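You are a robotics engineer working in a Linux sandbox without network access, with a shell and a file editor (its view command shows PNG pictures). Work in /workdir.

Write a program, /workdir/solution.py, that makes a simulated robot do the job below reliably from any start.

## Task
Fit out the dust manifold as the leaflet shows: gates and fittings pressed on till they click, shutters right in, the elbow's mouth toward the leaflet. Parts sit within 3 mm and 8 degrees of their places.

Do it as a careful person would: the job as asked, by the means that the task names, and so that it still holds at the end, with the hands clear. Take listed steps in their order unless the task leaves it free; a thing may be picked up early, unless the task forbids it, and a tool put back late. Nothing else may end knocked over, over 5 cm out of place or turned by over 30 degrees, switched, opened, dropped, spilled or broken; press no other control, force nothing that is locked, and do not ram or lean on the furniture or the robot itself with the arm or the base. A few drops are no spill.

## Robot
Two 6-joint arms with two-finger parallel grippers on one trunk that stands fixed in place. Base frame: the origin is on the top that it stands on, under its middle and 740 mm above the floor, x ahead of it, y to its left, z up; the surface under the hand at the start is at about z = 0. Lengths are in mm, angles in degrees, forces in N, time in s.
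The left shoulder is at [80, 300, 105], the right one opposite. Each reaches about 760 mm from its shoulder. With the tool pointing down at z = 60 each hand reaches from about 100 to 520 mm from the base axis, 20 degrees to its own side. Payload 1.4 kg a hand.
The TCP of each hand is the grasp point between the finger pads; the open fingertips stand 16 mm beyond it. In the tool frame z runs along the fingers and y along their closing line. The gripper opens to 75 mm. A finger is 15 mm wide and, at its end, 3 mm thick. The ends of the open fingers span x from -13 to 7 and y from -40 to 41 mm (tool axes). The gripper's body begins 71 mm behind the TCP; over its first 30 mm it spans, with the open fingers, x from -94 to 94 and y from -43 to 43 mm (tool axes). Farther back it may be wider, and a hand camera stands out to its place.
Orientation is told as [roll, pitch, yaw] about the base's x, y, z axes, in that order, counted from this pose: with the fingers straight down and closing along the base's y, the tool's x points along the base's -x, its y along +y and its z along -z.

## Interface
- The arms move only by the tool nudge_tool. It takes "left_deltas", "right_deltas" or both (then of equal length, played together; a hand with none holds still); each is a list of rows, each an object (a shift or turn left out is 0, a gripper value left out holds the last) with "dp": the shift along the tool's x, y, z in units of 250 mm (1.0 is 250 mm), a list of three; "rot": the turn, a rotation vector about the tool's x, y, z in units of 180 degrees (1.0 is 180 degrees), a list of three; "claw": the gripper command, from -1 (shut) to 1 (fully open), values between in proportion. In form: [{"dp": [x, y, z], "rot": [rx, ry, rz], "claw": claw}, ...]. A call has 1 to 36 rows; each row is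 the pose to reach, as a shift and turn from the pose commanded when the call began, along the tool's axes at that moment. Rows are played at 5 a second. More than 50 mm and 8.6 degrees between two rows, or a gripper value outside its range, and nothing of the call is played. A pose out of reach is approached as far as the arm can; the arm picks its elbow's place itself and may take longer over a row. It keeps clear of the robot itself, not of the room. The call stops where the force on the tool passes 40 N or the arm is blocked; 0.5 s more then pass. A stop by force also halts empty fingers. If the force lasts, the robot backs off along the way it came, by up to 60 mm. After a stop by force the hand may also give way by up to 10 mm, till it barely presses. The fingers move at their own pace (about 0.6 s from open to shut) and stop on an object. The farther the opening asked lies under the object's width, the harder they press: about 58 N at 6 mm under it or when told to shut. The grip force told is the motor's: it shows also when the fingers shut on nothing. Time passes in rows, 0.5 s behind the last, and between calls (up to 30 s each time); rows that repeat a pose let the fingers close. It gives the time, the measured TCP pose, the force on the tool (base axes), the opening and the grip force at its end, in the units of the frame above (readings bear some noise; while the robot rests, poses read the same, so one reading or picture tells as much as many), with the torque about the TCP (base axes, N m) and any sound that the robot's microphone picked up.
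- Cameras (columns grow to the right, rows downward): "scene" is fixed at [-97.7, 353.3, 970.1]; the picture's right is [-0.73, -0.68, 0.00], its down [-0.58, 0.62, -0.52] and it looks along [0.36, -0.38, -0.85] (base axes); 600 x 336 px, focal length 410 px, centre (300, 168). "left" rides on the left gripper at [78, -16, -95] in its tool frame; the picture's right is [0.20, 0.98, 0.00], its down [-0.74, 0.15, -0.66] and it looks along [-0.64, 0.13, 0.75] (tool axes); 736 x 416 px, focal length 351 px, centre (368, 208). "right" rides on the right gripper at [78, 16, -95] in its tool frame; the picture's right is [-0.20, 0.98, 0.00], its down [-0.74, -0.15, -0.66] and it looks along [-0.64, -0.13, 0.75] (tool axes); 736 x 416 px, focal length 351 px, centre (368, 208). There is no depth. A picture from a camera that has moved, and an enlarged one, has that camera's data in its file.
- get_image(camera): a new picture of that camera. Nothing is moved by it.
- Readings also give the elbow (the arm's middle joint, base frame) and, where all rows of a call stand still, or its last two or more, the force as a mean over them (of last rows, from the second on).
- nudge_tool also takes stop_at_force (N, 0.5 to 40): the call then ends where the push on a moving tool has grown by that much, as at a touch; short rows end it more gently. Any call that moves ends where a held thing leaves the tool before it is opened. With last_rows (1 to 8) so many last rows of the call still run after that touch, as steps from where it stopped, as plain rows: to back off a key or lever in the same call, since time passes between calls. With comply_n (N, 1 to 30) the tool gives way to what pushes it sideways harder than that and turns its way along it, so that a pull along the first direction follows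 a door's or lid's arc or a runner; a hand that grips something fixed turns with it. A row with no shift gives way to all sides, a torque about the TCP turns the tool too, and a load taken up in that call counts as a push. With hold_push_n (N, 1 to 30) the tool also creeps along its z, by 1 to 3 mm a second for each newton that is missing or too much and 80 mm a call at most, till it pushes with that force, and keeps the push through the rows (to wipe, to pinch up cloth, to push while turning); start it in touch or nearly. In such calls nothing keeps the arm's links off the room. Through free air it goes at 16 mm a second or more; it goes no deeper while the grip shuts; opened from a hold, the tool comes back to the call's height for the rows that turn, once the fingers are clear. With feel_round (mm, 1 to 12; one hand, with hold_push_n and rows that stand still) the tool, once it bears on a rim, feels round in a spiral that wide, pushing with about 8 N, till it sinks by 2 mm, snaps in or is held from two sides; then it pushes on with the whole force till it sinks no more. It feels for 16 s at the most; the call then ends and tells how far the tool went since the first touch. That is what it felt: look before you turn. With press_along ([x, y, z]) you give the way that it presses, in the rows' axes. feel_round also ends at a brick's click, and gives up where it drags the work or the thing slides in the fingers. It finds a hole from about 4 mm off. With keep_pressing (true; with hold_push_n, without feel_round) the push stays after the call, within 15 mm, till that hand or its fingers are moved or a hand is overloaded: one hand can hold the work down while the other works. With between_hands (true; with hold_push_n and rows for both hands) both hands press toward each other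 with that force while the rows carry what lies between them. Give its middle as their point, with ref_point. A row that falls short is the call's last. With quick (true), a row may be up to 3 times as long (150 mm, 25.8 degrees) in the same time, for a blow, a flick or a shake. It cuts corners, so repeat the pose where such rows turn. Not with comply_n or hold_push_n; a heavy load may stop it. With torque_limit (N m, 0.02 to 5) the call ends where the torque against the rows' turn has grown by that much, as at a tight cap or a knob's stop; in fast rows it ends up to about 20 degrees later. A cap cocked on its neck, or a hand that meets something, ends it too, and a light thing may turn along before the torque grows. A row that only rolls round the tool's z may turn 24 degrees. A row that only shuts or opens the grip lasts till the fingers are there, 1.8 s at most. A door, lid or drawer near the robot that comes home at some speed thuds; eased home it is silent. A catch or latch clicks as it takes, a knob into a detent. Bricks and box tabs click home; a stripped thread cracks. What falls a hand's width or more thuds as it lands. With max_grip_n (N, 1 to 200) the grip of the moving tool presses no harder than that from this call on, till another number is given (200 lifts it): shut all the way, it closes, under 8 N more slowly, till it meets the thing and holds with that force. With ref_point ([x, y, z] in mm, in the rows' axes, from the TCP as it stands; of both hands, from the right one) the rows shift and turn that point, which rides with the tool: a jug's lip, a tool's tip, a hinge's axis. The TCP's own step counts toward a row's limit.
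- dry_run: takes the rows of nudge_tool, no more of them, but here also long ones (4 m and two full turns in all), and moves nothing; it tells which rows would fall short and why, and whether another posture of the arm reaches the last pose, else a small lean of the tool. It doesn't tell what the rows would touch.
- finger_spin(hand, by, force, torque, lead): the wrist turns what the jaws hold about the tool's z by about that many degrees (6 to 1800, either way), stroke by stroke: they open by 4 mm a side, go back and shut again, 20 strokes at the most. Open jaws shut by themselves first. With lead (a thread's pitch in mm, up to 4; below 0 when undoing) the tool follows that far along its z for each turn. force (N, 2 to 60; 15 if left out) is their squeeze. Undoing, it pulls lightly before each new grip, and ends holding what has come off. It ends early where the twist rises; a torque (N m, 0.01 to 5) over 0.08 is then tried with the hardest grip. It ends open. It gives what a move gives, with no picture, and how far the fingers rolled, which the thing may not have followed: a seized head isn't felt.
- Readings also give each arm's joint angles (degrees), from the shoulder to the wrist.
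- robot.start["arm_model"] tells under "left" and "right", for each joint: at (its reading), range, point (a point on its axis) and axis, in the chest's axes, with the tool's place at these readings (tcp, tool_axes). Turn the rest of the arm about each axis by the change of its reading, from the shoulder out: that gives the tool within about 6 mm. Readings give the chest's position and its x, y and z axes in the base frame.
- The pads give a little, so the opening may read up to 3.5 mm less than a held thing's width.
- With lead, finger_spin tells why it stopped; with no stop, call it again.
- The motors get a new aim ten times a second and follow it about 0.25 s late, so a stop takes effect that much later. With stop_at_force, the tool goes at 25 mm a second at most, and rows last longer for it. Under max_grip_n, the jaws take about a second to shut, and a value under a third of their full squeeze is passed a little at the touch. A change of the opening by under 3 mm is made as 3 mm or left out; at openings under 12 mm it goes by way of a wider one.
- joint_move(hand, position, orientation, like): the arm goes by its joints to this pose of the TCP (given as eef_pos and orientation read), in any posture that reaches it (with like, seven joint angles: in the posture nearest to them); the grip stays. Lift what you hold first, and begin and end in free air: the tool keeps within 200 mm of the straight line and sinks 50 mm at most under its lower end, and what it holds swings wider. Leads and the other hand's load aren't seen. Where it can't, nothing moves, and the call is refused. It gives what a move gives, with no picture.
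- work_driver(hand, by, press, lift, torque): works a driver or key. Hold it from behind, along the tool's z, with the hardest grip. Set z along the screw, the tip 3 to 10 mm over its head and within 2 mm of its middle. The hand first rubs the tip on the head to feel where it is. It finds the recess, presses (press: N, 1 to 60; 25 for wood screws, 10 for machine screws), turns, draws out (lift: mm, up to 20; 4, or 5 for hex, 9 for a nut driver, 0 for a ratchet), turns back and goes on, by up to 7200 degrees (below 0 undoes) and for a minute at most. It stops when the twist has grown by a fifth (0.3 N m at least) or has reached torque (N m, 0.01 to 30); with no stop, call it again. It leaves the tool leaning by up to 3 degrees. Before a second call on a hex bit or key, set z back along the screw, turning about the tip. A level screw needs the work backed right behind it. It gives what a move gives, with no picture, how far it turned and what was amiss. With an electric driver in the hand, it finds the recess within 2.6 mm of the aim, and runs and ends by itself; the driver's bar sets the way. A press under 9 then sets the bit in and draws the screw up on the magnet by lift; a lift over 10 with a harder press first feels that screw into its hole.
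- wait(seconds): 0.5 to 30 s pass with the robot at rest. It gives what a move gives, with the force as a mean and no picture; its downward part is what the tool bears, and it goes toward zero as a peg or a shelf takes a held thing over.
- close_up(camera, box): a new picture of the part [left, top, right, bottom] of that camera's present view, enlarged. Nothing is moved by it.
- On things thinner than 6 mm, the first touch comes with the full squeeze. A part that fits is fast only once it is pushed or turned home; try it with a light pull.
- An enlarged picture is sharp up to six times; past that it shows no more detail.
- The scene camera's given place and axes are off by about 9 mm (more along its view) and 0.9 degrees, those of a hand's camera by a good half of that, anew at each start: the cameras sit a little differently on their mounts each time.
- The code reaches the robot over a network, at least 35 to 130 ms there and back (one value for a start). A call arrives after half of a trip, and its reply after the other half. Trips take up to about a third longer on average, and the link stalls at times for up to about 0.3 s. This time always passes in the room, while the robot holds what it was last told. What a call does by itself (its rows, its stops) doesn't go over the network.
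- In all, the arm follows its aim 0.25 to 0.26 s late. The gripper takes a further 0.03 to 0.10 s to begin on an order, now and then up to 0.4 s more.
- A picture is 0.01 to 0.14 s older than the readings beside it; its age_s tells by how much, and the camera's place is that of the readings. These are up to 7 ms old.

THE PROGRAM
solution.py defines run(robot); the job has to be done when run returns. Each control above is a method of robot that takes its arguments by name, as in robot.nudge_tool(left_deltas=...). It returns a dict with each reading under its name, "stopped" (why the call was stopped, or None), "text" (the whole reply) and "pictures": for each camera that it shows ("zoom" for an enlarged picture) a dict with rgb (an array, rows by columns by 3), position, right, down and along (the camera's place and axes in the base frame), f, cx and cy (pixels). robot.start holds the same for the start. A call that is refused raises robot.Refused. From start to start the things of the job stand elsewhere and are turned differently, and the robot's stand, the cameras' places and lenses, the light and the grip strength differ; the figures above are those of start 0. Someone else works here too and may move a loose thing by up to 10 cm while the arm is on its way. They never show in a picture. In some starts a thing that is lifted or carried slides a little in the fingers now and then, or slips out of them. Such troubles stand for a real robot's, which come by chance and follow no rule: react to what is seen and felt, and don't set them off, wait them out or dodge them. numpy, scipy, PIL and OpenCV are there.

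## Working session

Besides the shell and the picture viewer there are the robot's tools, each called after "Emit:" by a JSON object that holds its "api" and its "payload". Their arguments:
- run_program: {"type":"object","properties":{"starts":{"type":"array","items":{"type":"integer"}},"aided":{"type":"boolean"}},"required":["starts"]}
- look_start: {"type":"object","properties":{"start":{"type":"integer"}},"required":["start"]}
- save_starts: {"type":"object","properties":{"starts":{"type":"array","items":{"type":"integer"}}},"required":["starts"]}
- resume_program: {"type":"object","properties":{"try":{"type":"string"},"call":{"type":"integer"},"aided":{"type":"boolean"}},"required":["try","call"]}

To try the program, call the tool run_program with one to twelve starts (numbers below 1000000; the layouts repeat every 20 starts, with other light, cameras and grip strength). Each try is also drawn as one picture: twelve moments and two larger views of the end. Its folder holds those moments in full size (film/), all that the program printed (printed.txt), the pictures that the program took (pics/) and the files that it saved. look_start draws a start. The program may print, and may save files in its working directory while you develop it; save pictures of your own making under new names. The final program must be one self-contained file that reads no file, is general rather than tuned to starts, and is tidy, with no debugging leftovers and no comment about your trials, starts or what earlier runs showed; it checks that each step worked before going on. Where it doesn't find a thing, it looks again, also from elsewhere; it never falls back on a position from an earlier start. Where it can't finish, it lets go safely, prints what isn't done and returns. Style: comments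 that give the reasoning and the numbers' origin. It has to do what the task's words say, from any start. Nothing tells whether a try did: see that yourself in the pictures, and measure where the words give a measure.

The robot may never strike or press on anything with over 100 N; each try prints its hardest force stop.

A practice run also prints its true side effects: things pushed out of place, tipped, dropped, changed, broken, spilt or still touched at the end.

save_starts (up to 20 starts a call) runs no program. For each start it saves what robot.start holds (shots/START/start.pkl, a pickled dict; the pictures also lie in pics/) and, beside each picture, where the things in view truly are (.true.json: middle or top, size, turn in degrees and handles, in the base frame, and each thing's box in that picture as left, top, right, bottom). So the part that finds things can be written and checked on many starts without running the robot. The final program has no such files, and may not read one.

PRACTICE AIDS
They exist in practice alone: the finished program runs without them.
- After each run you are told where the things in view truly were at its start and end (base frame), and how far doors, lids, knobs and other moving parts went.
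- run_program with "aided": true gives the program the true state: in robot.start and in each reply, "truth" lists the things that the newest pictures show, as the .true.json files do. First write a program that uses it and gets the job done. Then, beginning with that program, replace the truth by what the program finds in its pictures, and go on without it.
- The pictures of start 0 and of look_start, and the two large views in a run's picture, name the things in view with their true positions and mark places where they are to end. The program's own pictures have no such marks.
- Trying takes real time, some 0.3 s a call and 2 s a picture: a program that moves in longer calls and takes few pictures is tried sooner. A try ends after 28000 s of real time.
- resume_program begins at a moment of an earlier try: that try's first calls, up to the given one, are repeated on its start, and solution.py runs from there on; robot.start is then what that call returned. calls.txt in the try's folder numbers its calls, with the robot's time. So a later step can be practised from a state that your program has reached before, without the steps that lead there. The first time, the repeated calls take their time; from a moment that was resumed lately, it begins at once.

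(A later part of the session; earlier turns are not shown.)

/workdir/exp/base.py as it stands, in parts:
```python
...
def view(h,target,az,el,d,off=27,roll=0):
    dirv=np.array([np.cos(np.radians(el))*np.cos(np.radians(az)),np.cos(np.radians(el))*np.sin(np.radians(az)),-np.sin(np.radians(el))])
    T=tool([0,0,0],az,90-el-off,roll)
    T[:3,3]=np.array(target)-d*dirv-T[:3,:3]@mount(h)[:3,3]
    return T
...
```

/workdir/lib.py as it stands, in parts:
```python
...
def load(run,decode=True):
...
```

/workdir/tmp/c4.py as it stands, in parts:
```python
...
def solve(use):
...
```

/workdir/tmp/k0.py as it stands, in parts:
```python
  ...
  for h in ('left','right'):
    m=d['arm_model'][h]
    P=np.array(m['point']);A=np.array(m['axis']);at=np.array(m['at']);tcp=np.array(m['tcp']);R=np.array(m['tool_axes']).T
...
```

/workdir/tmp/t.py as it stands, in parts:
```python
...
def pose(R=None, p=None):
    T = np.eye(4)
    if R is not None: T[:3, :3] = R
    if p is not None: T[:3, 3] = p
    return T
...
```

```bash
mkdir -p /workdir/s && cd /workdir/s && cat > 10_geometry.py <<'EOF'
import cv2
import numpy as np
from scipy.spatial.transform import Rotation


# ---------------------------------------------------------------------------------------------
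# Poses: 4 x 4 matrices (or stacks of them), in mm and degrees.

def turn(axis, degrees):
    a = np.radians(degrees)
    T = np.tile(np.eye(4), np.shape(a) + (1, 1))
    i, j = (axis + 1) % 3, (axis + 2) % 3
    T[..., i, i], T[..., i, j], T[..., j, i], T[..., j, j] = np.cos(a), -np.sin(a), np.sin(a), np.cos(a)
    return T


def rx(degrees):
    return turn(0, degrees)


def ry(degrees):
    return turn(1, degrees)


def rz(degrees):
    return turn(2, degrees)


def shift(x, y, z):
    T = np.tile(np.eye(4), np.broadcast(x, y, z).shape + (1, 1))
    T[..., 0, 3], T[..., 1, 3], T[..., 2, 3] = x, y, z
    return T


def inv(T):
    I = np.zeros_like(T)
    I[..., :3, :3] = np.swapaxes(T[..., :3, :3], -1, -2)
    I[..., :3, 3:] = -I[..., :3, :3] @ T[..., :3, 3:]
    I[..., 3, 3] = 1
    return I


def apply(T, points):
    points = np.asarray(points, float)
    if points.ndim == 1:
        return T[..., :3, :3] @ points + T[..., :3, 3]
    return points @ np.swapaxes(T[..., :3, :3], -1, -2) + T[..., None, :3, 3]


def norm(v):
    return np.linalg.norm(v, axis=-1)


def unit(v):
    return v / np.maximum(norm(v), 1e-9)[..., None]


def dot(a, b):
    return np.einsum('...i,...i->...', a, b)


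def rotvec(T):
    return Rotation.from_matrix(T[..., :3, :3]).as_rotvec(degrees=True)


def twist(change, pivot):
    """The motion that turns by the rotation vector change[3:] about the pivot and shifts by change[:3]."""
    T = np.eye(4)
    T[:3, :3] = Rotation.from_rotvec(change[3:], degrees=True).as_matrix()
    T[:3, 3] = pivot + change[:3] - T[:3, :3] @ pivot
    return T


def between(A, B, point=(0, 0, 0)):
    """How a point of pose A shifts, and how A turns, on the way to pose B."""
    return np.r_[apply(B, point) - apply(A, point), rotvec(B @ inv(A))]


def heading(v):
    return np.degrees(np.arctan2(v[..., 1], v[..., 0]))


def wrapped(degrees):
    return (degrees + 180) % 360 - 180


# ---------------------------------------------------------------------------------------------
# Solids, for keeping clear of things: (frame, half sizes in x, y, z, rounding about z).

def box(x0, x1, y0, y1, z0, z1):
    return shift((x0 + x1) / 2, (y0 + y1) / 2, (z0 + z1) / 2), ((x1 - x0) / 2, (y1 - y0) / 2, (z1 - z0) / 2, 0)


def drum(radius, z0, z1):
    return shift(0, 0, (z0 + z1) / 2), (0, 0, (z1 - z0) / 2, radius)


def placed(T, solids):
    return [(T @ frame, size) for frame, size in solids]


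def clearance(solids, balls):
    """The gap between each ball (x, y, z, radius) and the nearest solid; gaps over 60 mm are told as 60."""
    flat = balls.reshape(-1, 4)
    gap = np.full(len(flat), 60.0)
    for frame, (a, b, c, rounding) in solids:
        near = np.flatnonzero(norm(flat[:, :3] - frame[:3, 3]) - flat[:, 3] < 60 + np.hypot(np.hypot(a, b) + rounding, c))
        if len(near):
            p = np.abs((flat[near, :3] - frame[:3, 3]) @ frame[:3, :3]) - (a, b, c)
            out = np.maximum(p, 0)
            side = np.hypot(out[:, 0], out[:, 1]) + np.minimum(np.maximum(p[:, 0], p[:, 1]), 0) - rounding
            d = np.hypot(np.maximum(side, 0), out[:, 2]) + np.minimum(np.maximum(side, p[:, 2]), 0)
            gap[near] = np.minimum(gap[near], d - flat[near, 3])
    return gap.reshape(balls.shape[:-1])


def screened(solids, eye, points):
    """Which lines of sight pass through one of the solids, each taken as a box."""
    hit = np.zeros(np.broadcast(eye[..., 0], points[..., 0]).shape, bool)
    for frame, (a, b, c, rounding) in solids:
        half = np.array([a + 0.9 * rounding, b + 0.9 * rounding, c])
        start, way = (eye - frame[:3, 3]) @ frame[:3, :3], (points - eye) @ frame[:3, :3] + 1e-9
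        t0, t1 = (-half - start) / way, (half - start) / way
        hit |= np.maximum(np.minimum(t0, t1).max(-1), 0) < np.minimum(np.maximum(t0, t1).min(-1), 1)
    return hit


def carried(T, balls):
    points = apply(T, balls[:, :3])
    return np.concatenate([points, np.broadcast_to(balls[:, 3:], points.shape[:-1] + (1,))], axis=-1)


# ---------------------------------------------------------------------------------------------
# The arms' links. Lengths and ranges are those of robot.start["arm_model"]; side is 1 for the
# left arm and -1 for the right, and the six angles count the same way on both.

DOWN = np.diag([-1.0, 1.0, -1.0, 1.0])          # the tool pointing straight down
JOINT_AXES = (2, 1, 1, 1, 0, 2)
LOWEST = np.array([-148.0, -88, 2, -88, -88, -118])
HIGHEST = np.array([148.0, 118, 175, 88, 88, 118])


def links(side, q):
    """The frames behind each of the six joints, and the tool's."""
    q = np.moveaxis(np.asarray(q, float), -1, 0)
    base = shift(60, 300 * side, 105) @ rz(q[0])
    upper = base @ shift(20, 0, 0) @ ry(q[1])
    fore = upper @ shift(0, 0, 264) @ ry(q[2] - 90)
    wrist = fore @ shift(245, 0, 60) @ ry(q[3] - 90)
    knuckle = wrist @ shift(0, 0, -74) @ rx(q[4])
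    hand = knuckle @ rz(q[5])
    return base, upper, fore, wrist, knuckle, hand, hand @ DOWN @ shift(44, 0, 166.3)


def tool_pose(side, q):
    return links(side, q)[-1]


def joint_angles(side, T):
    """The joint angles that put the tool at T, elbow up; NaN where it is out of reach."""
    w = apply(T, (-44, 0, -166.3)) - (60, 300 * side, 105)
    swing = heading(w)
    M = rz(-swing) @ T @ DOWN
    pitch = np.arctan2(M[..., 0, 2], M[..., 2, 2])
    r, z = np.hypot(w[..., 0], w[..., 1]) - 20 + 74 * np.sin(pitch), w[..., 2] + 74 * np.cos(pitch)
    upper, fore = 264.0, np.hypot(245, 60)
    cosine = (r * r + z * z - upper ** 2 - fore ** 2) / (2 * upper * fore)
    bend = np.arccos(np.where(np.abs(cosine) <= 1, cosine, np.nan))
    lift = np.arctan2(r, z) - np.arctan2(fore * np.sin(bend), upper + fore * np.cos(bend))
    elbow = bend + np.arctan2(60, 245)
    rest = [lift, elbow, pitch + np.pi - lift - elbow, np.arcsin(np.clip(-M[..., 1, 2], -1, 1)),
            np.arctan2(M[..., 1, 0], M[..., 1, 1])]
    return np.stack([swing] + [np.degrees(a) for a in rest], axis=-1)


def jacobian(side, q, point):
    """Shift (mm) and turn (degrees) of a point that rides on the tool, per degree of each joint."""
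    frames = links(side, q)
    axes = np.array([frame[:3, k] for frame, k in zip(frames, JOINT_AXES)])
    arms = np.array([point - frame[:3, 3] for frame in frames[:6]])
    return np.r_[np.radians(np.cross(axes, arms)).T, axes.T]


EOF
cat > 20_mesh.py <<'EOF'
# ---------------------------------------------------------------------------------------------
# Meshes, for finding things in pictures by their edges. A skin is (corners, triangles).

def loft(rings, caps=False):
    """A skin over closed rings of equally many points; each runs anticlockwise about the way to the next."""
    rings = np.asarray(rings, float)
    count, n = rings.shape[:2]
    faces = []
    for i in range(count - 1):
        for j in range(n):
            a, b = i * n + j, i * n + (j + 1) % n
            faces += [(a, b, b + n), (a, b + n, a + n)]
    if caps:
        last = (count - 1) * n
        faces += [(0, j + 1, j) for j in range(1, n - 1)] + [(last, last + j, last + j + 1) for j in range(1, n - 1)]
    return rings.reshape(-1, 3), np.array(faces)


def circle(radius, z, n=40):
    a = np.arange(n) * 2 * np.pi / n
    return np.c_[radius * np.cos(a), radius * np.sin(a), np.full(n, z)]


def lathe(profile, n=40):
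    return loft([circle(radius, z, n) for radius, z in profile])


def block(x0, x1, y0, y1, z0, z1):
    return loft([[(x0, y0, z), (x1, y0, z), (x1, y1, z), (x0, y1, z)] for z in (z0, z1)], caps=True)


def moved(T, skin):
    return apply(T, skin[0]), skin[1]


class Mesh:
    """Triangles, which hide things, and short pieces of their edges, which show in a picture."""

    def __init__(self, *skins, piece=3.2):
        triangles, pieces = [], []
        for corners, faces in skins:
            tri = corners[faces]
            normals = np.cross(tri[:, 1] - tri[:, 0], tri[:, 2] - tri[:, 0])
            real = norm(normals) > 1e-6
            triangles.append(tri[real])
            edges = {}
            for t, normal in zip(np.round(tri[real], 4), unit(normals[real])):
                for i in range(3):
                    edges.setdefault(tuple(sorted((tuple(t[i]), tuple(t[i - 1])))), []).append(normal)
            for ends, normals in edges.items():
                flatness = normals[0] @ normals[1] if len(normals) > 1 else -1.0
                if flatness < 0.99999:
                    a, b = np.array(ends)
                    count = int(np.ceil(norm(b - a) / piece))
                    rest = np.r_[unit(b - a), normals[0], normals[-1], flatness]
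                    pieces += [np.r_[a + (b - a) * (k + 0.5) / count, rest] for k in range(count)]
        self.triangles = tri = np.concatenate(triangles)
        self.normals = np.cross(tri[:, 1] - tri[:, 0], tri[:, 2] - tri[:, 0])
        e = np.array(pieces)
        self.at, self.along, self.one_side, self.other_side = e[:, 0:3], e[:, 3:6], e[:, 6:9], e[:, 9:12]
        self.crease = e[:, 12] < 0.94           # a bend of over 20 degrees shows as a step in the shading
        self.corners = np.unique(np.round(tri.reshape(-1, 3), 3), axis=0)
        self.middle = (self.corners.min(0) + self.corners.max(0)) / 2

    def facing(self, M):
        """The triangles that face a camera, in its frame; M is the mesh's pose in that frame."""
        tri = apply(M, self.triangles[dot(inv(M)[:3, 3] - self.triangles[:, 0], self.normals) > 0])
        return tri[tri[:, :, 2].min(1) > 5]


def covered(rays, depths, triangles):
    """Which of a camera's rays (x / z, y / z) meet a triangle nearer than the given depths."""
    if not len(triangles) or not len(rays):
        return np.zeros(len(rays), bool)
    flat = triangles[:, :, :2] / triangles[:, :, 2:]
    triangles = triangles[np.all((flat.max(1) > rays.min(0)) & (flat.min(1) < rays.max(0)), axis=1)]
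    weights = np.linalg.inv(triangles[np.abs(np.linalg.det(triangles)) > 1e-3]).astype(np.float32)
    rays = np.c_[rays, np.ones(len(rays))].astype(np.float32)
    a, b, c = (rays @ weights[:, :, k].T for k in range(3))
    return np.any((np.minimum(np.minimum(a, b), c) >= 0) & ((a + b + c) * depths[:, None] > 1), axis=1)


EOF
cat > 30_gripper.py <<'EOF'
# ---------------------------------------------------------------------------------------------
# The gripper in the tool's frame, as measured in its own and in the other hand's camera. The
# right gripper is the mirror image of the left.

FINGER_BACK = np.array([(-63, -94), (-60, -94), (-52, -74.3), (-40, -54.7), (-25, -39.3), (-10, -24.6),
                        (5, -14.0), (16, -3.7)])        # (z, x) along the edge that is far from the camera


def finger_rings(side, opening, near):
    """Cross sections of the finger that is nearer to the camera, or of the other one."""
    base = [(-63, 24.2), (-54.5, 23.6)] if near else [(-60.5, 21.8), (-47.9, 20.8)]
    outer = np.array(base + [(-12.1, 7.1), (16, 2.7)])
    rings = []
    for z in sorted(set(outer[:, 0]) | set(FINGER_BACK[2:, 0])):
        x0, x1 = np.interp(z, *FINGER_BACK.T), np.interp(z, [-60, 16], [9.3, 7])
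        y0, y1 = np.interp(z, [-52, -10], [3.7, 0]), np.interp(z, *outer.T)
        y2 = min(y1, y0 + np.interp(z, [-60, -50, 16], [21, 9, 2]))
        ring = np.array([(x0, y0, z), (x1, y0, z), (x1, y1, z), (x0, y2, z)]) + (0, opening / 2, 0)
        rings.append((ring * (1, -1, 1))[::-1] if near == (side > 0) else ring)
    return rings


def finger_skins(side, opening):
    return [loft(finger_rings(side, opening, near), caps=True) for near in (True, False)]


def gripper_skins(side, opening):
    """All of the gripper that its camera can see: the fingers, the far finger's rack and the palm."""
    rack = sorted((side * (opening / 2 - 37), side * (opening / 2 + 26)))
    return finger_skins(side, opening) + [block(-94, 11, *rack, -72, -60), block(-90, 4, -46, 46, -100, -68)]


def gripper_balls(side, opening):
    """Points on the fingers' faces, and balls that fill the palm, the motors and the camera on its stalk."""
    balls = []
    for z in (16, 11, 5, -3, -12, -25, -40, -52, -62):
        x0 = np.interp(z, *FINGER_BACK.T)
        faces = np.interp(z, [-52, -10], [3.7, 0]), np.interp(z, [-54, -12, 16], [24, 7.1, 2.7])
        balls += [(x, s * (y + opening / 2), z, 0) for x in np.linspace(x0, 7.5, int(2 - x0 / 11))
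                  for y in faces for s in (1, -1)]
    balls += [(x, y, -74, 12) for x in (-80, -55, -30, -5) for y in (-32, 0, 32)]
    balls += [(-44, 0, z, 33) for z in (-100, -135, -170)] + [(-82, 0, -100, 20)]
    balls += [(86, -18 * side, -105, 18)] + [(x, -x / 5 * side, x / 8 - 118, 10) for x in (0, 20, 40, 60)]
    return np.array(balls, float)


def arm_balls(side, q):
    """Balls that fill the arm from the middle of its upper link to the wrist's motor."""
    _, upper, fore, wrist = links(side, q)[:4]
    return np.concatenate([
        carried(upper, np.array([(0, 0, z, 45.0) for z in (110, 160, 210, 264)])),
        carried(fore, np.array([(x, 0, 60, 42.0) for x in (20, 75, 130, 185, 245)])),
        carried(wrist, np.array([(0, 0, -40, 36.0), (62, 0, -74, 42.0), (55, 0, -30, 30.0)]))], axis=-2)


EOF
cat > 40_vision.py <<'EOF'
# ---------------------------------------------------------------------------------------------
# Fitting a mesh to the edges in a picture.

class View:
    """A picture, with the pose of its camera. Blind are the pixels that the gripper covers."""

    def __init__(self, picture, pose):
        self.f, self.centre = picture['f'], np.array([picture['cx'], picture['cy']]) - 0.5
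        self.pose = pose
        self.image = cv2.GaussianBlur(picture['rgb'].astype(np.float32), (0, 0), 0.8)
        self.size = np.array(self.image.shape[1::-1])
        self.blind = np.zeros(self.image.shape[:2], np.uint8)

    def pixels(self, c):
        return c[..., :2] / np.maximum(c[..., 2:], 1e-3) * self.f + self.centre

    def project(self, points):
        return self.pixels(apply(inv(self.pose), points))

    def lookup(self, layer, uv):
        i = np.clip(uv + 0.5, 0, self.size - 1).astype(int)
        return layer[i[..., 1], i[..., 0]]

    def shows(self, uv):
        return np.all((uv > 3) & (uv < self.size - 4), axis=-1) & (self.lookup(self.blind, uv) == 0)

    def on_level(self, uv, z):
        """Where the rays through these pixels meet the level plane at height z."""
        rays = np.c_[(uv - self.centre) / self.f, np.ones(len(uv))] @ self.pose[:3, :3].T
        return self.pose[:3, 3] + rays * ((z - self.pose[2, 3]) / np.minimum(rays[:, 2:], -1e-3))

    def blank(self, skins, pose):
        for corners, faces in skins:
            for triangle in np.round(self.project(apply(pose, corners))).astype(np.int32)[faces]:
                cv2.fillConvexPoly(self.blind, triangle, 1)
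        width = 2 * int(round(self.f / 130)) + 1         # about 1 mm at the fingertips
        self.blind = cv2.dilate(self.blind, cv2.getStructuringElement(cv2.MORPH_ELLIPSE, (width, width)))


class Edges:
    """The pieces of a mesh's edges that a view shows; others are (mesh, pose) that may hide them."""

    def __init__(self, view, mesh, pose, others=(), most=500):
        self.view = view
        M = inv(view.pose) @ pose
        sight = unit(inv(M)[:3, 3] - mesh.at)
        one, other = dot(sight, mesh.one_side), dot(sight, mesh.other_side)
        c = apply(M, mesh.at)
        wanted = ((one * other < 0) | (mesh.crease & (one > 0))) & (np.abs(dot(sight, mesh.along)) < 0.93)
        i = np.flatnonzero(wanted & (c[:, 2] > 20) & view.shows(view.pixels(c)))
        if len(i) > most:
            i = i[np.linspace(0, len(i) - 1, most).astype(int)]
        own = mesh.facing(M)
        hiding = np.concatenate([own] + [m.facing(inv(view.pose) @ P) for m, P in others])
        i = i[~covered(c[i, :2] / c[i, 2:], c[i, 2] - 0.7, hiding)]
        self.at, self.along, c = mesh.at[i], mesh.along[i], c[i]
        # On the outline the thing lies on one side of the edge only; there the normal is made to point outward.
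        normal = self.place(pose)[1]
        sides = [covered((c[:, :2] + s * normal) / c[:, 2:], np.full(len(i), 1e6), own) for s in (0.8, -0.8)]
        self.outline = sides[0] != sides[1]
        self.along[sides[0] & self.outline] *= -1

    def place(self, pose):
        """Each piece's pixel, its normal in the picture, and the pixels per mm there."""
        M = inv(self.view.pose) @ pose
        c = apply(M, self.at)
        uv = self.view.pixels(c)
        t = unit(self.view.pixels(c + 0.1 * self.along @ M[:3, :3].T) - uv)
        return uv, np.c_[t[:, 1], -t[:, 0]], self.view.f / c[:, 2]

    def match(self, pose, spread, darker=False):
        """For each piece the offset (pixels) and the weight (0 to 1) of the best edge within about spread mm."""
        uv, normal, scale = self.place(pose)
        spread = np.maximum(spread * scale, 0.5)
        steps = np.arange(-np.ceil(3 * spread.max()) - 2, np.ceil(3 * spread.max()) + 2.1)
        side = np.c_[-normal[:, 1], normal[:, 0]] * max(1.0, 0.6 * scale.mean())
        profile = 0
        for s in (-1, 0, 1):
            p = ((uv + s * side)[:, None] + steps[:, None] * normal[:, None]).astype(np.float32)
            profile = profile + cv2.remap(self.view.image, p, None, cv2.INTER_LINEAR, borderMode=cv2.BORDER_REPLICATE) / 3
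        slope = profile[:, 2:] - profile[:, :-2]
        steep = norm(slope)
        a, b, c = steep[:, :-2], steep[:, 1:-1], steep[:, 2:]
        peak = (b > a) & (b >= c) & ((slope[:, 1:-1].sum(2) > 0) | (not darker))
        where = steps[2:-2] + np.where(peak, 0.5 * (a - c) / np.minimum(a - 2 * b + c, -1e-6), 0)
        # Contrast is taken against the brightness, so that shade matters little; under 3 % it is grain.
        contrast = b / (profile[:, 2:-2].mean(2) + 40)
        weight = (peak & (contrast > 0.03)) * contrast / (contrast + 0.12) * np.exp(-0.5 * (where / spread[:, None]) ** 2)
        best = np.arange(len(uv)), weight.argmax(1)
        return where[best], weight[best], spread

    def rates(self, pose, pivot):
        """Pixels along each normal per mm of shift and per degree of turn about the pivot."""
        _, normal, scale = self.place(pose)
        points = apply(pose, self.at)
        c = apply(inv(self.view.pose), points)
        g = (np.c_[normal, -dot(normal, c[:, :2]) / c[:, 2]] * scale[:, None]) @ self.view.pose[:3, :3].T
        return np.c_[g, np.radians(np.cross(points - pivot, g))]


class Fit:
    """A mesh's pose, drawn from a guess onto the picture's edges.

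    doubt is how far the guess may be off along and about the base's axes. The edges are sought
    within each of the spreads in turn, from coarse to fine, at first mainly along the outline.
    """

    def __init__(self, view, mesh, guess, doubt, spreads, others=(), start=None, most=500):
        self.view, self.pose = view, guess if start is None else start
        self.score = self.outline = self.count = 0
        prior = np.diag(np.asarray(doubt, float) ** -2)
        for spread in spreads:
            self.edges = edges = Edges(view, mesh, self.pose, others, most)
            if len(edges.at) < 12:
                return
            for _ in range(3):
                offset, weight, width = edges.match(self.pose, spread)
                if spread > 0.9:
                    weight = weight * np.where(edges.outline, 1, 0.35)
                pivot = apply(self.pose, mesh.middle)
                J = edges.rates(self.pose, pivot)
                # Neighbouring pieces share their errors, so each counts as a third of a measurement.
                weighted = J.T * (weight / width ** 2 / 3)
                self.firmness = weighted @ J
                step = np.linalg.solve(self.firmness + prior, weighted @ offset + prior @ between(self.pose, guess, mesh.middle))
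                self.pose = twist(step, pivot) @ self.pose
        weight = edges.match(self.pose, 0.4)[1]
        self.count, self.score = len(weight), weight.mean()
        self.outline = weight[edges.outline].sum() / (edges.outline.sum() + 3)


EOF
```

```text
(no output)
```

```bash
cd /workdir/s && cat > 35_things.py <<'EOF'
# ---------------------------------------------------------------------------------------------
# The things of the job. Their sizes were measured in close-up pictures. Each part's frame has z
# up and x toward the leaflet when the part is fitted, and its origin at the part's foot.

PORTS = ('red', 'yellow', 'green', 'blue')      # from the robot's left to its right
PITCH, DECK, RING = 90.0, 54.5, 15.8            # between ports; the manifold's top; a port's collar
GATE_BODY, GATE_TOP, SLOT = (15.1, 31.9), 49.25, 23.3
CHAMFER = 1.2


def rim(inner, outer, z):
    return [(outer, z - CHAMFER), (outer - CHAMFER, z), (inner + CHAMFER, z), (inner, z - CHAMFER)]


def socket(depth):
    """The profile of a fitting's foot, from its inner roof round to its outer wall."""
    return [(0, depth), (20.4, depth), (20.4, CHAMFER), (20.4 + CHAMFER, 0), (24.5 - CHAMFER, 0), (24.5, CHAMFER)]


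def port(colour):
    return shift(0, (1.5 - PORTS.index(colour)) * PITCH, DECK)


def manifold_mesh():
    collar = lathe([(24.7, 0)] + rim(19.7, 24.7, RING) + [(19.7, 1.8)])
    mesh = Mesh(block(-42, 42, -185, 185, 8, DECK), block(-58.4, 58.4, -185, 185, 0, 8),
                *[moved(port(colour), collar) for colour in PORTS])
    mesh.middle = np.array([0, 0, DECK])
    return mesh


def gate_mesh():
    def ring(x, half_width, z0, z1):
        return [(x, -half_width, z0), (x, half_width, z0), (x, half_width, z1), (x, -half_width, z1)]
    throat = (23.4, SLOT - 2.4, SLOT + 2.4)
    body = loft([ring(-18, *throat), ring(-28.6, *throat), ring(-30, 24.6, SLOT - 3.75, SLOT + 3.75),
                 ring(-30, 28, *GATE_BODY), ring(30, 28, *GATE_BODY)], caps=True)
    upper = [(20.05, GATE_BODY[1])] + rim(16, 20.05, GATE_TOP) + [(16, GATE_BODY[1])]
    lower = [(16, GATE_BODY[0])] + [(r, -z) for r, z in rim(16, 20.05, 0)[::-1]] + [(20.05, GATE_BODY[0])]
    return Mesh(body, lathe(upper), lathe(lower))


ELBOW_BEND, ELBOW_AXIS, ELBOW_MOUTH = 30.6, 52.0, 44.1


def elbow_bend(degrees):
    return shift(ELBOW_BEND, 0, ELBOW_AXIS - ELBOW_BEND) @ ry(degrees) @ shift(-ELBOW_BEND, 0, 0)


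def elbow_mesh():
    mouth = shift(ELBOW_MOUTH, 0, ELBOW_AXIS) @ ry(90)
    rings = [circle(22.5, 20, 32)] + [apply(elbow_bend(a), circle(22.5, 0, 32)) for a in np.linspace(0, 90, 11)]
    rings += [apply(mouth, circle(r, z, 32)) for r, z in ((22.5, -0.8), (21.7, 0), (18.8, 0), (18, -0.8), (18, -7.5), (0, -7.5))]
    return Mesh(lathe(socket(18) + [(24.5, 18.8), (23.3, 20), (22.5, 20)]), loft(rings))


def grips(width, centre, turns, leans, frame=np.eye(4), tips=None, fits=False):
    """Tool poses in a part's frame: (pose, width of what is gripped, lean, fit to put the part in by).

    The fingers close along y turned by each of turns, and lean from straight down toward x. The
    pads' middle, 8 mm from the fingertips, lies on centre, or so high that the tips reach down to tips.
    """
    found = []
    for lean in leans:
        s, c = np.sin(np.radians(lean)), np.cos(np.radians(lean))
        z = centre[2] if tips is None else tips + 8 * c + max(8 * s, -3 * s)
        found += [(frame @ shift(centre[0], centre[1], z) @ rz(a) @ ry(-lean) @ DOWN @ shift(1, 0, -8), width, lean, fits)
                  for a in turns]
    return found


class Kind:
    """One kind of part: how it looks, what room it takes, how it can lie, and how it can be gripped."""

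    def __init__(self, name, mesh, solids, rests, holds, is_round=False):
        self.name, self.mesh, self.solids, self.is_round = name, mesh, solids, is_round
        # Each rest is a pose on the table, with the part's middle over the origin.
        self.rests = []
        for R in rests:
            x, y, _ = apply(R, mesh.middle)
            self.rests.append(shift(-x, -y, -apply(R, mesh.corners)[:, 2].min()) @ R)
        spaced = np.unique(np.floor(mesh.at / 9), axis=0, return_index=True)[1]
        self.balls = np.c_[mesh.at[spaced], np.zeros(len(spaced))]
        holds = [hold for hold in holds if self.can_reach(*hold[:2])]
        self.grip, self.width, self.lean, self.fits = (np.array(column) for column in zip(*holds))

    def can_reach(self, grip, width):
        """Whether the open fingers get to a grip, and can shut there, without meeting the part elsewhere."""
        way = grip @ shift(0, 0, -np.array([0, 10, 25, 45]))
        return (clearance(self.solids, carried(way, gripper_balls(1, opening_for(width)))).min() > 1
                and clearance(self.solids, carried(grip, gripper_balls(1, width))).min() > -1.5)


def opening_for(width):
    return min(75.0, width + 20)


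ALL_ROUND, SQUARE = range(0, 360, 15), (0, 90, 180, 270)
UPRIGHT = np.eye(4)


def make_kinds():
    leans = (-25, -12, 0, 12, 22, 30, 37)
    collar = grips(49, (0, 0, 0), ALL_ROUND, leans, tips=4.5, fits=True)
    gate = Kind('gate', gate_mesh(), [box(-30, 30, -28, 28, *GATE_BODY), drum(20, 0, GATE_TOP)], [UPRIGHT],
                grips(56, (0, 0, 0), [0], leans, tips=12, fits=True)
                + grips(40, (0, 0, 0), ALL_ROUND, leans, tips=GATE_BODY[1] + 2.5))
    shutter = Kind('shutter', Mesh(block(0, 76, -23, 23, 0, 4), block(0, 12, -12.8, 12.8, 4, 20)),
                   [box(0, 76, -23, 23, 0, 4), box(0, 12, -12.8, 12.8, 4, 20)], [UPRIGHT],
                   grips(25.6, (6, 0, 0), [0], leans, tips=6.5, fits=True) + grips(25.6, (6, 0, 0), [180], leans, tips=6.5)
                   + grips(12, (6, 0, 0), (90, 270), leans, tips=6.5))
    cap = Kind('cap', Mesh(lathe(socket(18) + [(24.5, 22.8), (23.3, 24), (0, 24)])), [drum(24.5, 0, 24)],
               [UPRIGHT], collar, is_round=True)
    cuff_profile = [(18, 18)] + socket(18)[1:] + [(24.5, 18.8), (23.3, 20), (23.3, 51.5), (22, 53.8), (18, 53.8), (18, 18)]
    cuff = Kind('cuff', Mesh(lathe(cuff_profile)), [drum(24.5, 0, 20), drum(23.3, 0, 54)], [UPRIGHT], collar, is_round=True)
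    reducer_profile = socket(18) + [(24.5, 20), (14, 42.4), (14, 62), (11, 62), (11, 42), (0, 42)]
    reducer = Kind('reducer', Mesh(lathe(reducer_profile)), [drum(24.5, 0, 22), drum(22, 22, 29), drum(18.5, 29, 37), drum(14, 37, 62)],
                   [UPRIGHT, ry(104)],
                   collar + grips(28, (0, 0, 54), (0, 180), (-68, -62, -56, 56, 62, 68))
                   + grips(49, (0, 0, 11), (0, 180), (-120, -104, -90, -75, 75, 90, 104, 120)), is_round=True)
    leg = shift(0, 0, ELBOW_AXIS) @ ry(90)
    elbow_solids = [drum(24.5, 0, 20)] + placed(leg, [drum(22.5, 28, ELBOW_MOUTH)])
    for a in range(9, 90, 18):
        elbow_solids += placed(elbow_bend(a), [drum(22.5, -7, 7)])
    sideways = (-120, -110, -99, -88, -76, -66, -60, -55, 55, 60, 66, 76, 88, 99, 110, 120)
    elbow = Kind('elbow', elbow_mesh(), elbow_solids, [UPRIGHT, rx(-99), rx(99)],
                 grips(49, (0, 0, 0), (-30, -15, 0, 15, 30, 180), leans, tips=4.5, fits=True)
                 + grips(66.2, (11, 0, 33), (90, 270), sideways) + grips(45, (0, 0, 35), (90, 270), sideways, frame=leg))
    return {kind.name: kind for kind in (gate, shutter, cap, cuff, reducer, elbow)}


EOF
cat > 50_arm.py <<'EOF'
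# ---------------------------------------------------------------------------------------------
# Driving one arm. Its joints are soft and sticky, and its readings are off by some degrees.

class Setback(Exception):
    """A step didn't come off; the job is taken up again from what can be seen."""


STIFFNESS = np.radians([80, 80, 80, 10, 10, 10]) * 1000     # N mm per degree, from pressing on the table
GIVE = np.array([0.35, 0.06, 0.05, 0.07, 0.1, 0.1])         # how much of a joint's lag hides in its gears
LEVER = np.array([7.5, 7.5, 6.0, 4.2, 2.9, 1.0])            # mm at the fingertips per degree, roughly


class Arm:
    """Joint angles q are the true ones: the readings, corrected by the offsets that the cameras find."""

    def __init__(self, robot, name):
        self.robot, self.name, self.side = robot, name, 1 if name == 'left' else -1
        self.offset = np.zeros(6)
        self.band = np.array([[0.7, 1.1, 1.1, 1.0, 1.0, 0.8]] * 2)      # lag by friction, going down and up
        self.aim = None                                                 # the commanded angles, if known
        self.part = self.grip = None                                    # what it holds, and its pose in the tool
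        self.sounds = ''
        self.note(robot.start)
        picture = robot.start['pictures'][name]
        axes = np.c_[picture['right'], picture['down'], picture['along']]
        camera = shift(*picture['position']) @ twist(np.r_[0, 0, 0, rotvec(axes)], np.zeros(3))
        self.mount, self.lens = inv(self.tool) @ camera, View(picture, camera)

    def note(self, reply):
        roll, pitch, yaw = reply[self.name + '_orientation']
        read = joint_angles(self.side, shift(*reply[self.name + '_eef_pos']) @ rz(yaw) @ ry(pitch) @ rx(roll) @ DOWN)
        self.lag = np.zeros(6) if self.aim is None else self.aim - read
        self.bare = read - GIVE * np.r_[np.clip(self.lag[0], -0.6, 0.6), self.lag[1:]]
        self.opening, self.force = reply[self.name + '_grip_width'], np.array(reply[self.name + '_wrist_force'])
        self.sounds += ' '.join(str(value) for key, value in reply.items() if 'sound' in key)

    @property
    def q(self):
        return self.bare + self.offset

    @property
    def tool(self):
        return tool_pose(self.side, self.q)

    def margin(self, q):
        """How many degrees the tightest joint has left; negative out of range or out of reach."""
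        read = q - self.offset
        return np.nan_to_num(np.minimum(read - LOWEST, HIGHEST - read).min(-1), nan=-99)

    def anchor(self, q):
        """Go by joint_move. Rows count from the commanded pose, and only this call makes that pose known."""
        aim = np.clip(q - self.offset, LOWEST + 1.5, HIGHEST - 1.5)
        T = tool_pose(self.side, aim)
        angles = Rotation.from_matrix((T @ DOWN)[:3, :3]).as_euler('xyz', degrees=True)
        reply = self.robot.joint_move(hand=self.name, position=T[:3, 3].tolist(), orientation=angles.tolist())
        self.aim = None if reply['stopped'] else aim
        self.note(reply)

    def play(self, aims, opening=None, **options):
        """Send commanded joint angles as rows."""
        aims = np.clip(aims, LOWEST + 0.5, HIGHEST - 0.5)
        for first in range(0, len(aims), 36):
            some = aims[first:first + 36]
            steps = inv(tool_pose(self.side, self.aim)) @ tool_pose(self.side, some)
            rows = [{'dp': (T[:3, 3] / 250).tolist(), 'rot': (rotvec(T) / 180).tolist()} for T in steps]
            if opening is not None:
                rows = [dict(row, claw=float(np.clip(opening / 37.5 - 1, -1, 1))) for row in rows]
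            reply = self.robot.nudge_tool(**{self.name + '_deltas': rows}, **options)
            trouble = reply['stopped'] or next((key for key in reply if 'out of reach' in key), None)
            self.aim = None if trouble else some[-1]
            self.note(reply)
            if trouble:
                raise Setback(f'the {self.name} arm was stopped: {trouble}')

    def set_opening(self, opening):
        self.play([self.aim] * 5, opening)

    def follow(self, path, opening=None, pace=30, push=None, learn=True):
        """Go through these joint angles, each joint led by as much as friction holds it back.

        push (N, base axes) is a force for the fingers to bear at the end of the way.
        """
        before, aim, way, aims = self.q, self.aim, np.zeros(6), []
        for start, end in zip([before] + list(path[:-1]), path):
            moving = np.abs(end - start) * LEVER > 0.15
            way = np.where(moving, np.sign(end - start), way)
            lead = way * self.band[(way > 0).astype(int), np.arange(6)]
            for q in spaced(self.side, start, end, pace)[1:]:
                aims.append(np.where(way != 0, q - self.offset + lead, aim))
        if push is not None:
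            aims[-1] = aims[-1] + self.lean_for(path[-1], push)
        rows = []
        for start, end in zip([aim] + aims[:-1], aims):
            rows += list(spaced(self.side, start, end, 48, 8.4)[1:])
        self.play(rows + rows[-1:] * 2, opening)
        if learn and push is None:
            # A joint that moved shows its lag; one that stuck needs more lead.
            went, short = (self.q - before) * way, (path[-1] - self.q) * way
            for j in np.flatnonzero(way):
                i = int(way[j] > 0)
                gain = 0.85 * short[j] + (0.06 if abs(went[j]) < 0.04 else 0)
                self.band[i, j] = np.clip(self.band[i, j] + gain, 0.15, 2.8)

    def lean_for(self, q, force):
        """How far the command must lie beyond q for the fingertips to push with this force."""
        point = apply(tool_pose(self.side, q), (0, 0, 8))
        return np.degrees(jacobian(self.side, q, point)[:3].T @ force) / STIFFNESS

    def line(self, T, step=12):
        """Joint angles along the straight way to the tool pose T."""
        start = self.tool
        change = between(start, T)
        count = int(max(norm(change[:3]) / step, norm(change[3:]) / 4)) + 1
        path = joint_angles(self.side, np.array([twist(change * k / count, start[:3, 3]) @ start for k in range(1, count + 1)]))
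        if self.margin(path).min() < -1:
            raise Setback(f'the {self.name} arm cannot reach along a straight line')
        return path

    def glide(self, T, opening=None, pace=12, **options):
        self.follow(self.line(T, pace), opening, pace + 5, **options)

    def settle(self, T, tolerance, tries=5):
        """Bring the tool to T by its readings, to within so many mm and degrees. Tells how far it stays off."""
        for attempt in range(tries + 1):
            miss = between(self.tool, T, (0, 0, 8))
            miss = max(norm(miss[:3]), norm(miss[3:]))
            if miss < tolerance or attempt == tries:
                return miss
            self.glide(T)

    def look(self, at=None, reach=0):
        """A new picture; with a point and a reach (mm) round it, an enlarged one of that much."""
        camera = self.tool @ self.mount
        if at is None:
            picture = self.robot.get_image(camera=self.name)['pictures'][self.name]
        else:
            c = apply(inv(camera), at)
            half = np.minimum(self.lens.f * reach / max(c[2], 50) * np.array([1.5, 0.85]), self.lens.size / 2)
            centre = np.clip(self.lens.pixels(c), half, self.lens.size - half)
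            corners = np.round(np.r_[centre - half, centre + half]).astype(int).tolist()
            picture = self.robot.close_up(camera=self.name, box=corners)['pictures']['zoom']
        view = View(picture, camera)
        view.blank(gripper_skins(self.side, self.opening), self.tool)
        return view

    def find_mount(self):
        """The camera sits up to a centimetre off its given place; the open fingers show where it is."""
        view = View(self.robot.get_image(camera=self.name)['pictures'][self.name], self.mount)
        mesh, pose = Mesh(*finger_skins(self.side, self.opening), piece=1.6), np.eye(4)
        prior, eye = np.diag([8.0, 8, 8, 0.35, 0.35, 0.35]) ** 2, self.mount[:3, 3]
        for spread in (7, 6, 5, 4, 3, 3, 2, 2, 1.5, 1, 1, 0.7, 0.5, 0.4):
            edges = Edges(view, mesh, pose, most=900)
            offset, weight, width = edges.match(pose, spread, darker=True)
            use = edges.outline & (edges.at[:, 2] > -55)
            J = edges.rates(pose, eye)
            weighted = J.T * (use * weight / width ** 2 / 3)
            pull = np.linalg.solve(prior, between(pose, np.eye(4), eye))
            pose = twist(np.linalg.solve(weighted @ J + np.linalg.inv(prior), weighted @ offset + pull), eye) @ pose
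        return inv(pose) @ self.mount, weight[use].mean()


def spaced(side, start, end, mm, degrees=7.0):
    """Joint angles evenly from start to end, so close that the tool goes at most so far between two."""
    count = 1
    while True:
        path = np.linspace(start, end, count + 1)
        T = tool_pose(side, path)
        steps = inv(T[:-1]) @ T[1:]
        excess = max(norm(steps[:, :3, 3]).max() / mm, norm(rotvec(steps)).max() / degrees)
        if excess <= 1:
            return path
        count = max(count + 1, int(count * excess))


class Calibration:
    """Finds both arms' joint offsets and the manifold's place from all the pictures that showed it.

    The manifold is screwed to the level table, so each picture of it measures the camera's pose.
    """

    def __init__(self, arms):
        self.arms, self.mounts, self.sightings = arms, [arm.mount for arm in arms], []
        self.values = np.zeros(21)          # each arm: six offsets and its camera's tilt; the manifold: x, y, yaw
        self.doubt = np.r_[[2.5, 2, 2, 3, 3, 3, 0.25, 0.25, 0.25] * 2, 1e4, 1e4, 1e3]

    @property
    def manifold(self):
        return shift(self.values[18], self.values[19], 0) @ rz(self.values[20])

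    def count(self, arm):
        return sum(self.arms[s[0]] is arm for s in self.sightings)

    def add(self, arm, fit):
        if not self.sightings:
            self.values[18:] = fit.pose[0, 3], fit.pose[1, 3], heading(fit.pose[:3, 0])
        noise = 3 * np.linalg.inv(fit.firmness + 1e-3 * np.eye(6))
        self.sightings.append((self.arms.index(arm), arm.bare, inv(fit.view.pose) @ fit.pose, noise))
        for softness in (1e4, 200, 25, 25):
            self.improve(softness)
        for k, each in enumerate(self.arms):
            each.offset, each.mount = self.values[9 * k:9 * k + 6].copy(), self.mount(k)

    def mount(self, k):
        return twist(np.r_[0, 0, 0, self.values[9 * k + 6:9 * k + 9]], np.zeros(3)) @ self.mounts[k]

    def improve(self, softness):
        A, b = np.diag(self.doubt ** -2), -self.values / self.doubt ** 2
        for k, bare, seen, noise in self.sightings:
            side, q = self.arms[k].side, bare + self.values[9 * k:9 * k + 6]
            tool = tool_pose(side, q)
            pose = tool @ self.mount(k) @ seen
            point, miss = apply(pose, (0, 0, DECK)), between(pose, self.manifold, (0, 0, DECK))
            J = np.zeros((6, 21))
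            J[:, 9 * k:9 * k + 6] = by_joint = jacobian(side, q, point)
            J[:, 9 * k + 6:9 * k + 9] = np.r_[np.radians(np.cross(tool[:3, :3].T, point - tool[:3, 3])).T, tool[:3, :3]]
            J[[0, 1, 5], [18, 19, 20]] = -1
            # Play and flex leave about a tenth of a degree in each joint; sightings far off count for less.
            weight = np.linalg.inv(noise + 0.1 ** 2 * by_joint @ by_joint.T)
            weight /= 1 + miss @ weight @ miss / softness
            A, b = A + J.T @ weight @ J, b + J.T @ weight @ miss
        self.values += np.linalg.solve(A, b)


EOF
cd /workdir && cat > tmp/t1.py <<'EOF'
import time
t=time.time()
for f in ('10_geometry','20_mesh','30_gripper','35_things','40_vision','50_arm'): exec(open(f'/workdir/s/{f}.py').read())
np.set_printoptions(precision=2,suppress=True,linewidth=170)
K=make_kinds();print(time.time()-t)
for n,k in K.items(): print(n,len(k.grip),len(k.balls),sorted(set(zip(k.width.tolist(),k.lean.tolist()))) if n in('elbow','reducer','shutter') else '')
q=np.array([10,20,90,60,15,-30.]);print(joint_angles(1,tool_pose(1,q)),len(gripper_balls(1,50)))
import pickle
class R: pass
for s in range(20):
    r=R();r.start=pickle.load(open(f'shots/{s}/start.pkl','rb'));r.get_image=lambda camera:r.start
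    o=[]
    for h in ('left','right'):
        a=Arm(r,h);m,sc=a.find_mount();o.append((between(a.mount,m),round(sc,2)))
    print(s,*o[0],*o[1])
EOF
python tmp/t1.py
```

```text
1.05726957321167
gate 175 174 
shutter 28 42 [(12.0, -25), (12.0, -12), (12.0, 0), (12.0, 12), (12.0, 22), (12.0, 30), (12.0, 37), (25.6, -25), (25.6, -12), (25.6, 0), (25.6, 12), (25.6, 22), (25.6, 30), (25.6, 37)]
cap 168 60 
cuff 168 152 
reducer 196 136 [(28, -68), (28, -62), (28, -56), (28, 56), (28, 62), (28, 68), (49, -120), (49, -104), (49, -90), (49, -75), (49, -25), (49, -12), (49, 0), (49, 12), (49, 22), (49, 30), (49, 37), (49, 75), (49, 90), (49, 104), (49, 120)]
elbow 51 197 [(45.0, -66), (45.0, -60), (45.0, -55), (45.0, 88), (45.0, 99), (49.0, -25), (49.0, -12), (49.0, 0), (49.0, 12), (49.0, 22), (49.0, 30), (49.0, 37), (66.2, -99), (66.2, -88), (66.2, -76), (66.2, -66), (66.2, -60), (66.2, -55), (66.2, 55), (66.2, 60), (66.2, 66), (66.2, 76), (66.2, 88), (66.2, 99), (66.2, 110), (66.2, 120)]
[ 10.  20.  90.  60.  15. -30.] 193
0 [-1.06 -0.51 -2.94  0.07 -0.12 -0.03] 0.71 [-1.64  6.79  7.06 -0.01  0.08 -0.04] 0.7
1 [-3.59  1.93  4.43 -0.17  0.27  0.07] 0.82 [-8.36 -2.36  7.85 -0.56  0.13  0.25] 0.67
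2 [ 1.28 -0.01 -1.64  0.02  0.23 -0.06] 0.7 [ 0.19 -1.78 -7.35 -0.17 -0.4   0.18] 0.69
3 [ 4.    6.22  0.89 -0.02  0.09 -0.2 ] 0.81 [-3.12 -3.92  0.02  0.02 -0.03  0.19] 0.74
4 [-5.93 -0.93  5.39 -0.05  0.08  0.07] 0.83 [ 0.09  2.5   4.86  0.19 -0.14 -0.25] 0.79
5 [ 3.67  5.61 -1.11  0.28  0.47 -0.1 ] 0.77 [-0.97  2.17 -0.1   0.24  0.09 -0.16] 0.67
6 [-1.08  4.2   1.87  0.02 -0.01 -0.02] 0.76 [ 2.87  4.19 -1.02 -0.11  0.37 -0.06] 0.72
7 [ 4.74  2.13  4.31  0.2  -0.31  0.12] 0.84 [ 6.85  1.55 -8.28  0.15 -0.07 -0.08] 0.62
8 [-2.68  8.1   9.79  0.02  0.08 -0.02] 0.72 [ 1.46 -0.68  0.88  0.21 -0.25 -0.29] 0.63
9 [-2.51 -6.19 -4.86  0.23  0.02  0.01] 0.7 [ 4.02  4.97 -0.53 -0.2  -0.07 -0.05] 0.63
10 [-5.19  3.89 13.39  0.23  0.04 -0.19] 0.79 [-5.58  1.56  3.67 -0.36 -0.1  -0.14] 0.68
11 [ 5.35  0.53 -7.07  0.22 -0.09 -0.06] 0.68 [ 0.21 -7.18  2.08  0.06 -0.21  0.11] 0.71
12 [-1.61 -1.34  3.82  0.19 -0.35 -0.26] 0.79 [-1.76  0.61 -4.56  0.09 -0.35 -0.08] 0.61
13 [ 2.94 -3.74  0.26  0.33  0.36 -0.21] 0.71 [ 7.19 -2.67 -3.03 -0.08 -0.09  0.11] 0.75
14 [ 5.84  3.68 -2.27 -0.01  0.19  0.01] 0.75 [-0.43 -0.52 -0.5  -0.27 -0.15  0.33] 0.73
15 [-2.86  2.13  0.7   0.03 -0.11  0.07] 0.71 [-0.18  2.54 -6.82 -0.31 -0.18 -0.06] 0.73
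16 [ 4.66 -0.63 -3.03  0.17 -0.03 -0.04] 0.8 [ 5.95  0.36 -8.63 -0.35  0.24  0.31] 0.64
17 [-2.73 -0.73 -2.36  0.08 -0.06 -0.14] 0.78 [-1.65  0.85  3.89  0.19 -0.03  0.07] 0.76
18 [ 6.43 -2.73  1.02  0.86  0.28 -0.14] 0.7 [-5.88  4.29  3.96  0.06  0.31 -0.26] 0.76
19 [ 7.99 -4.81 -1.79  0.52  0.1  -0.04] 0.67 [-4.19 -3.23  2.22 -0.18 -0.12 -0.07] 0.79
```

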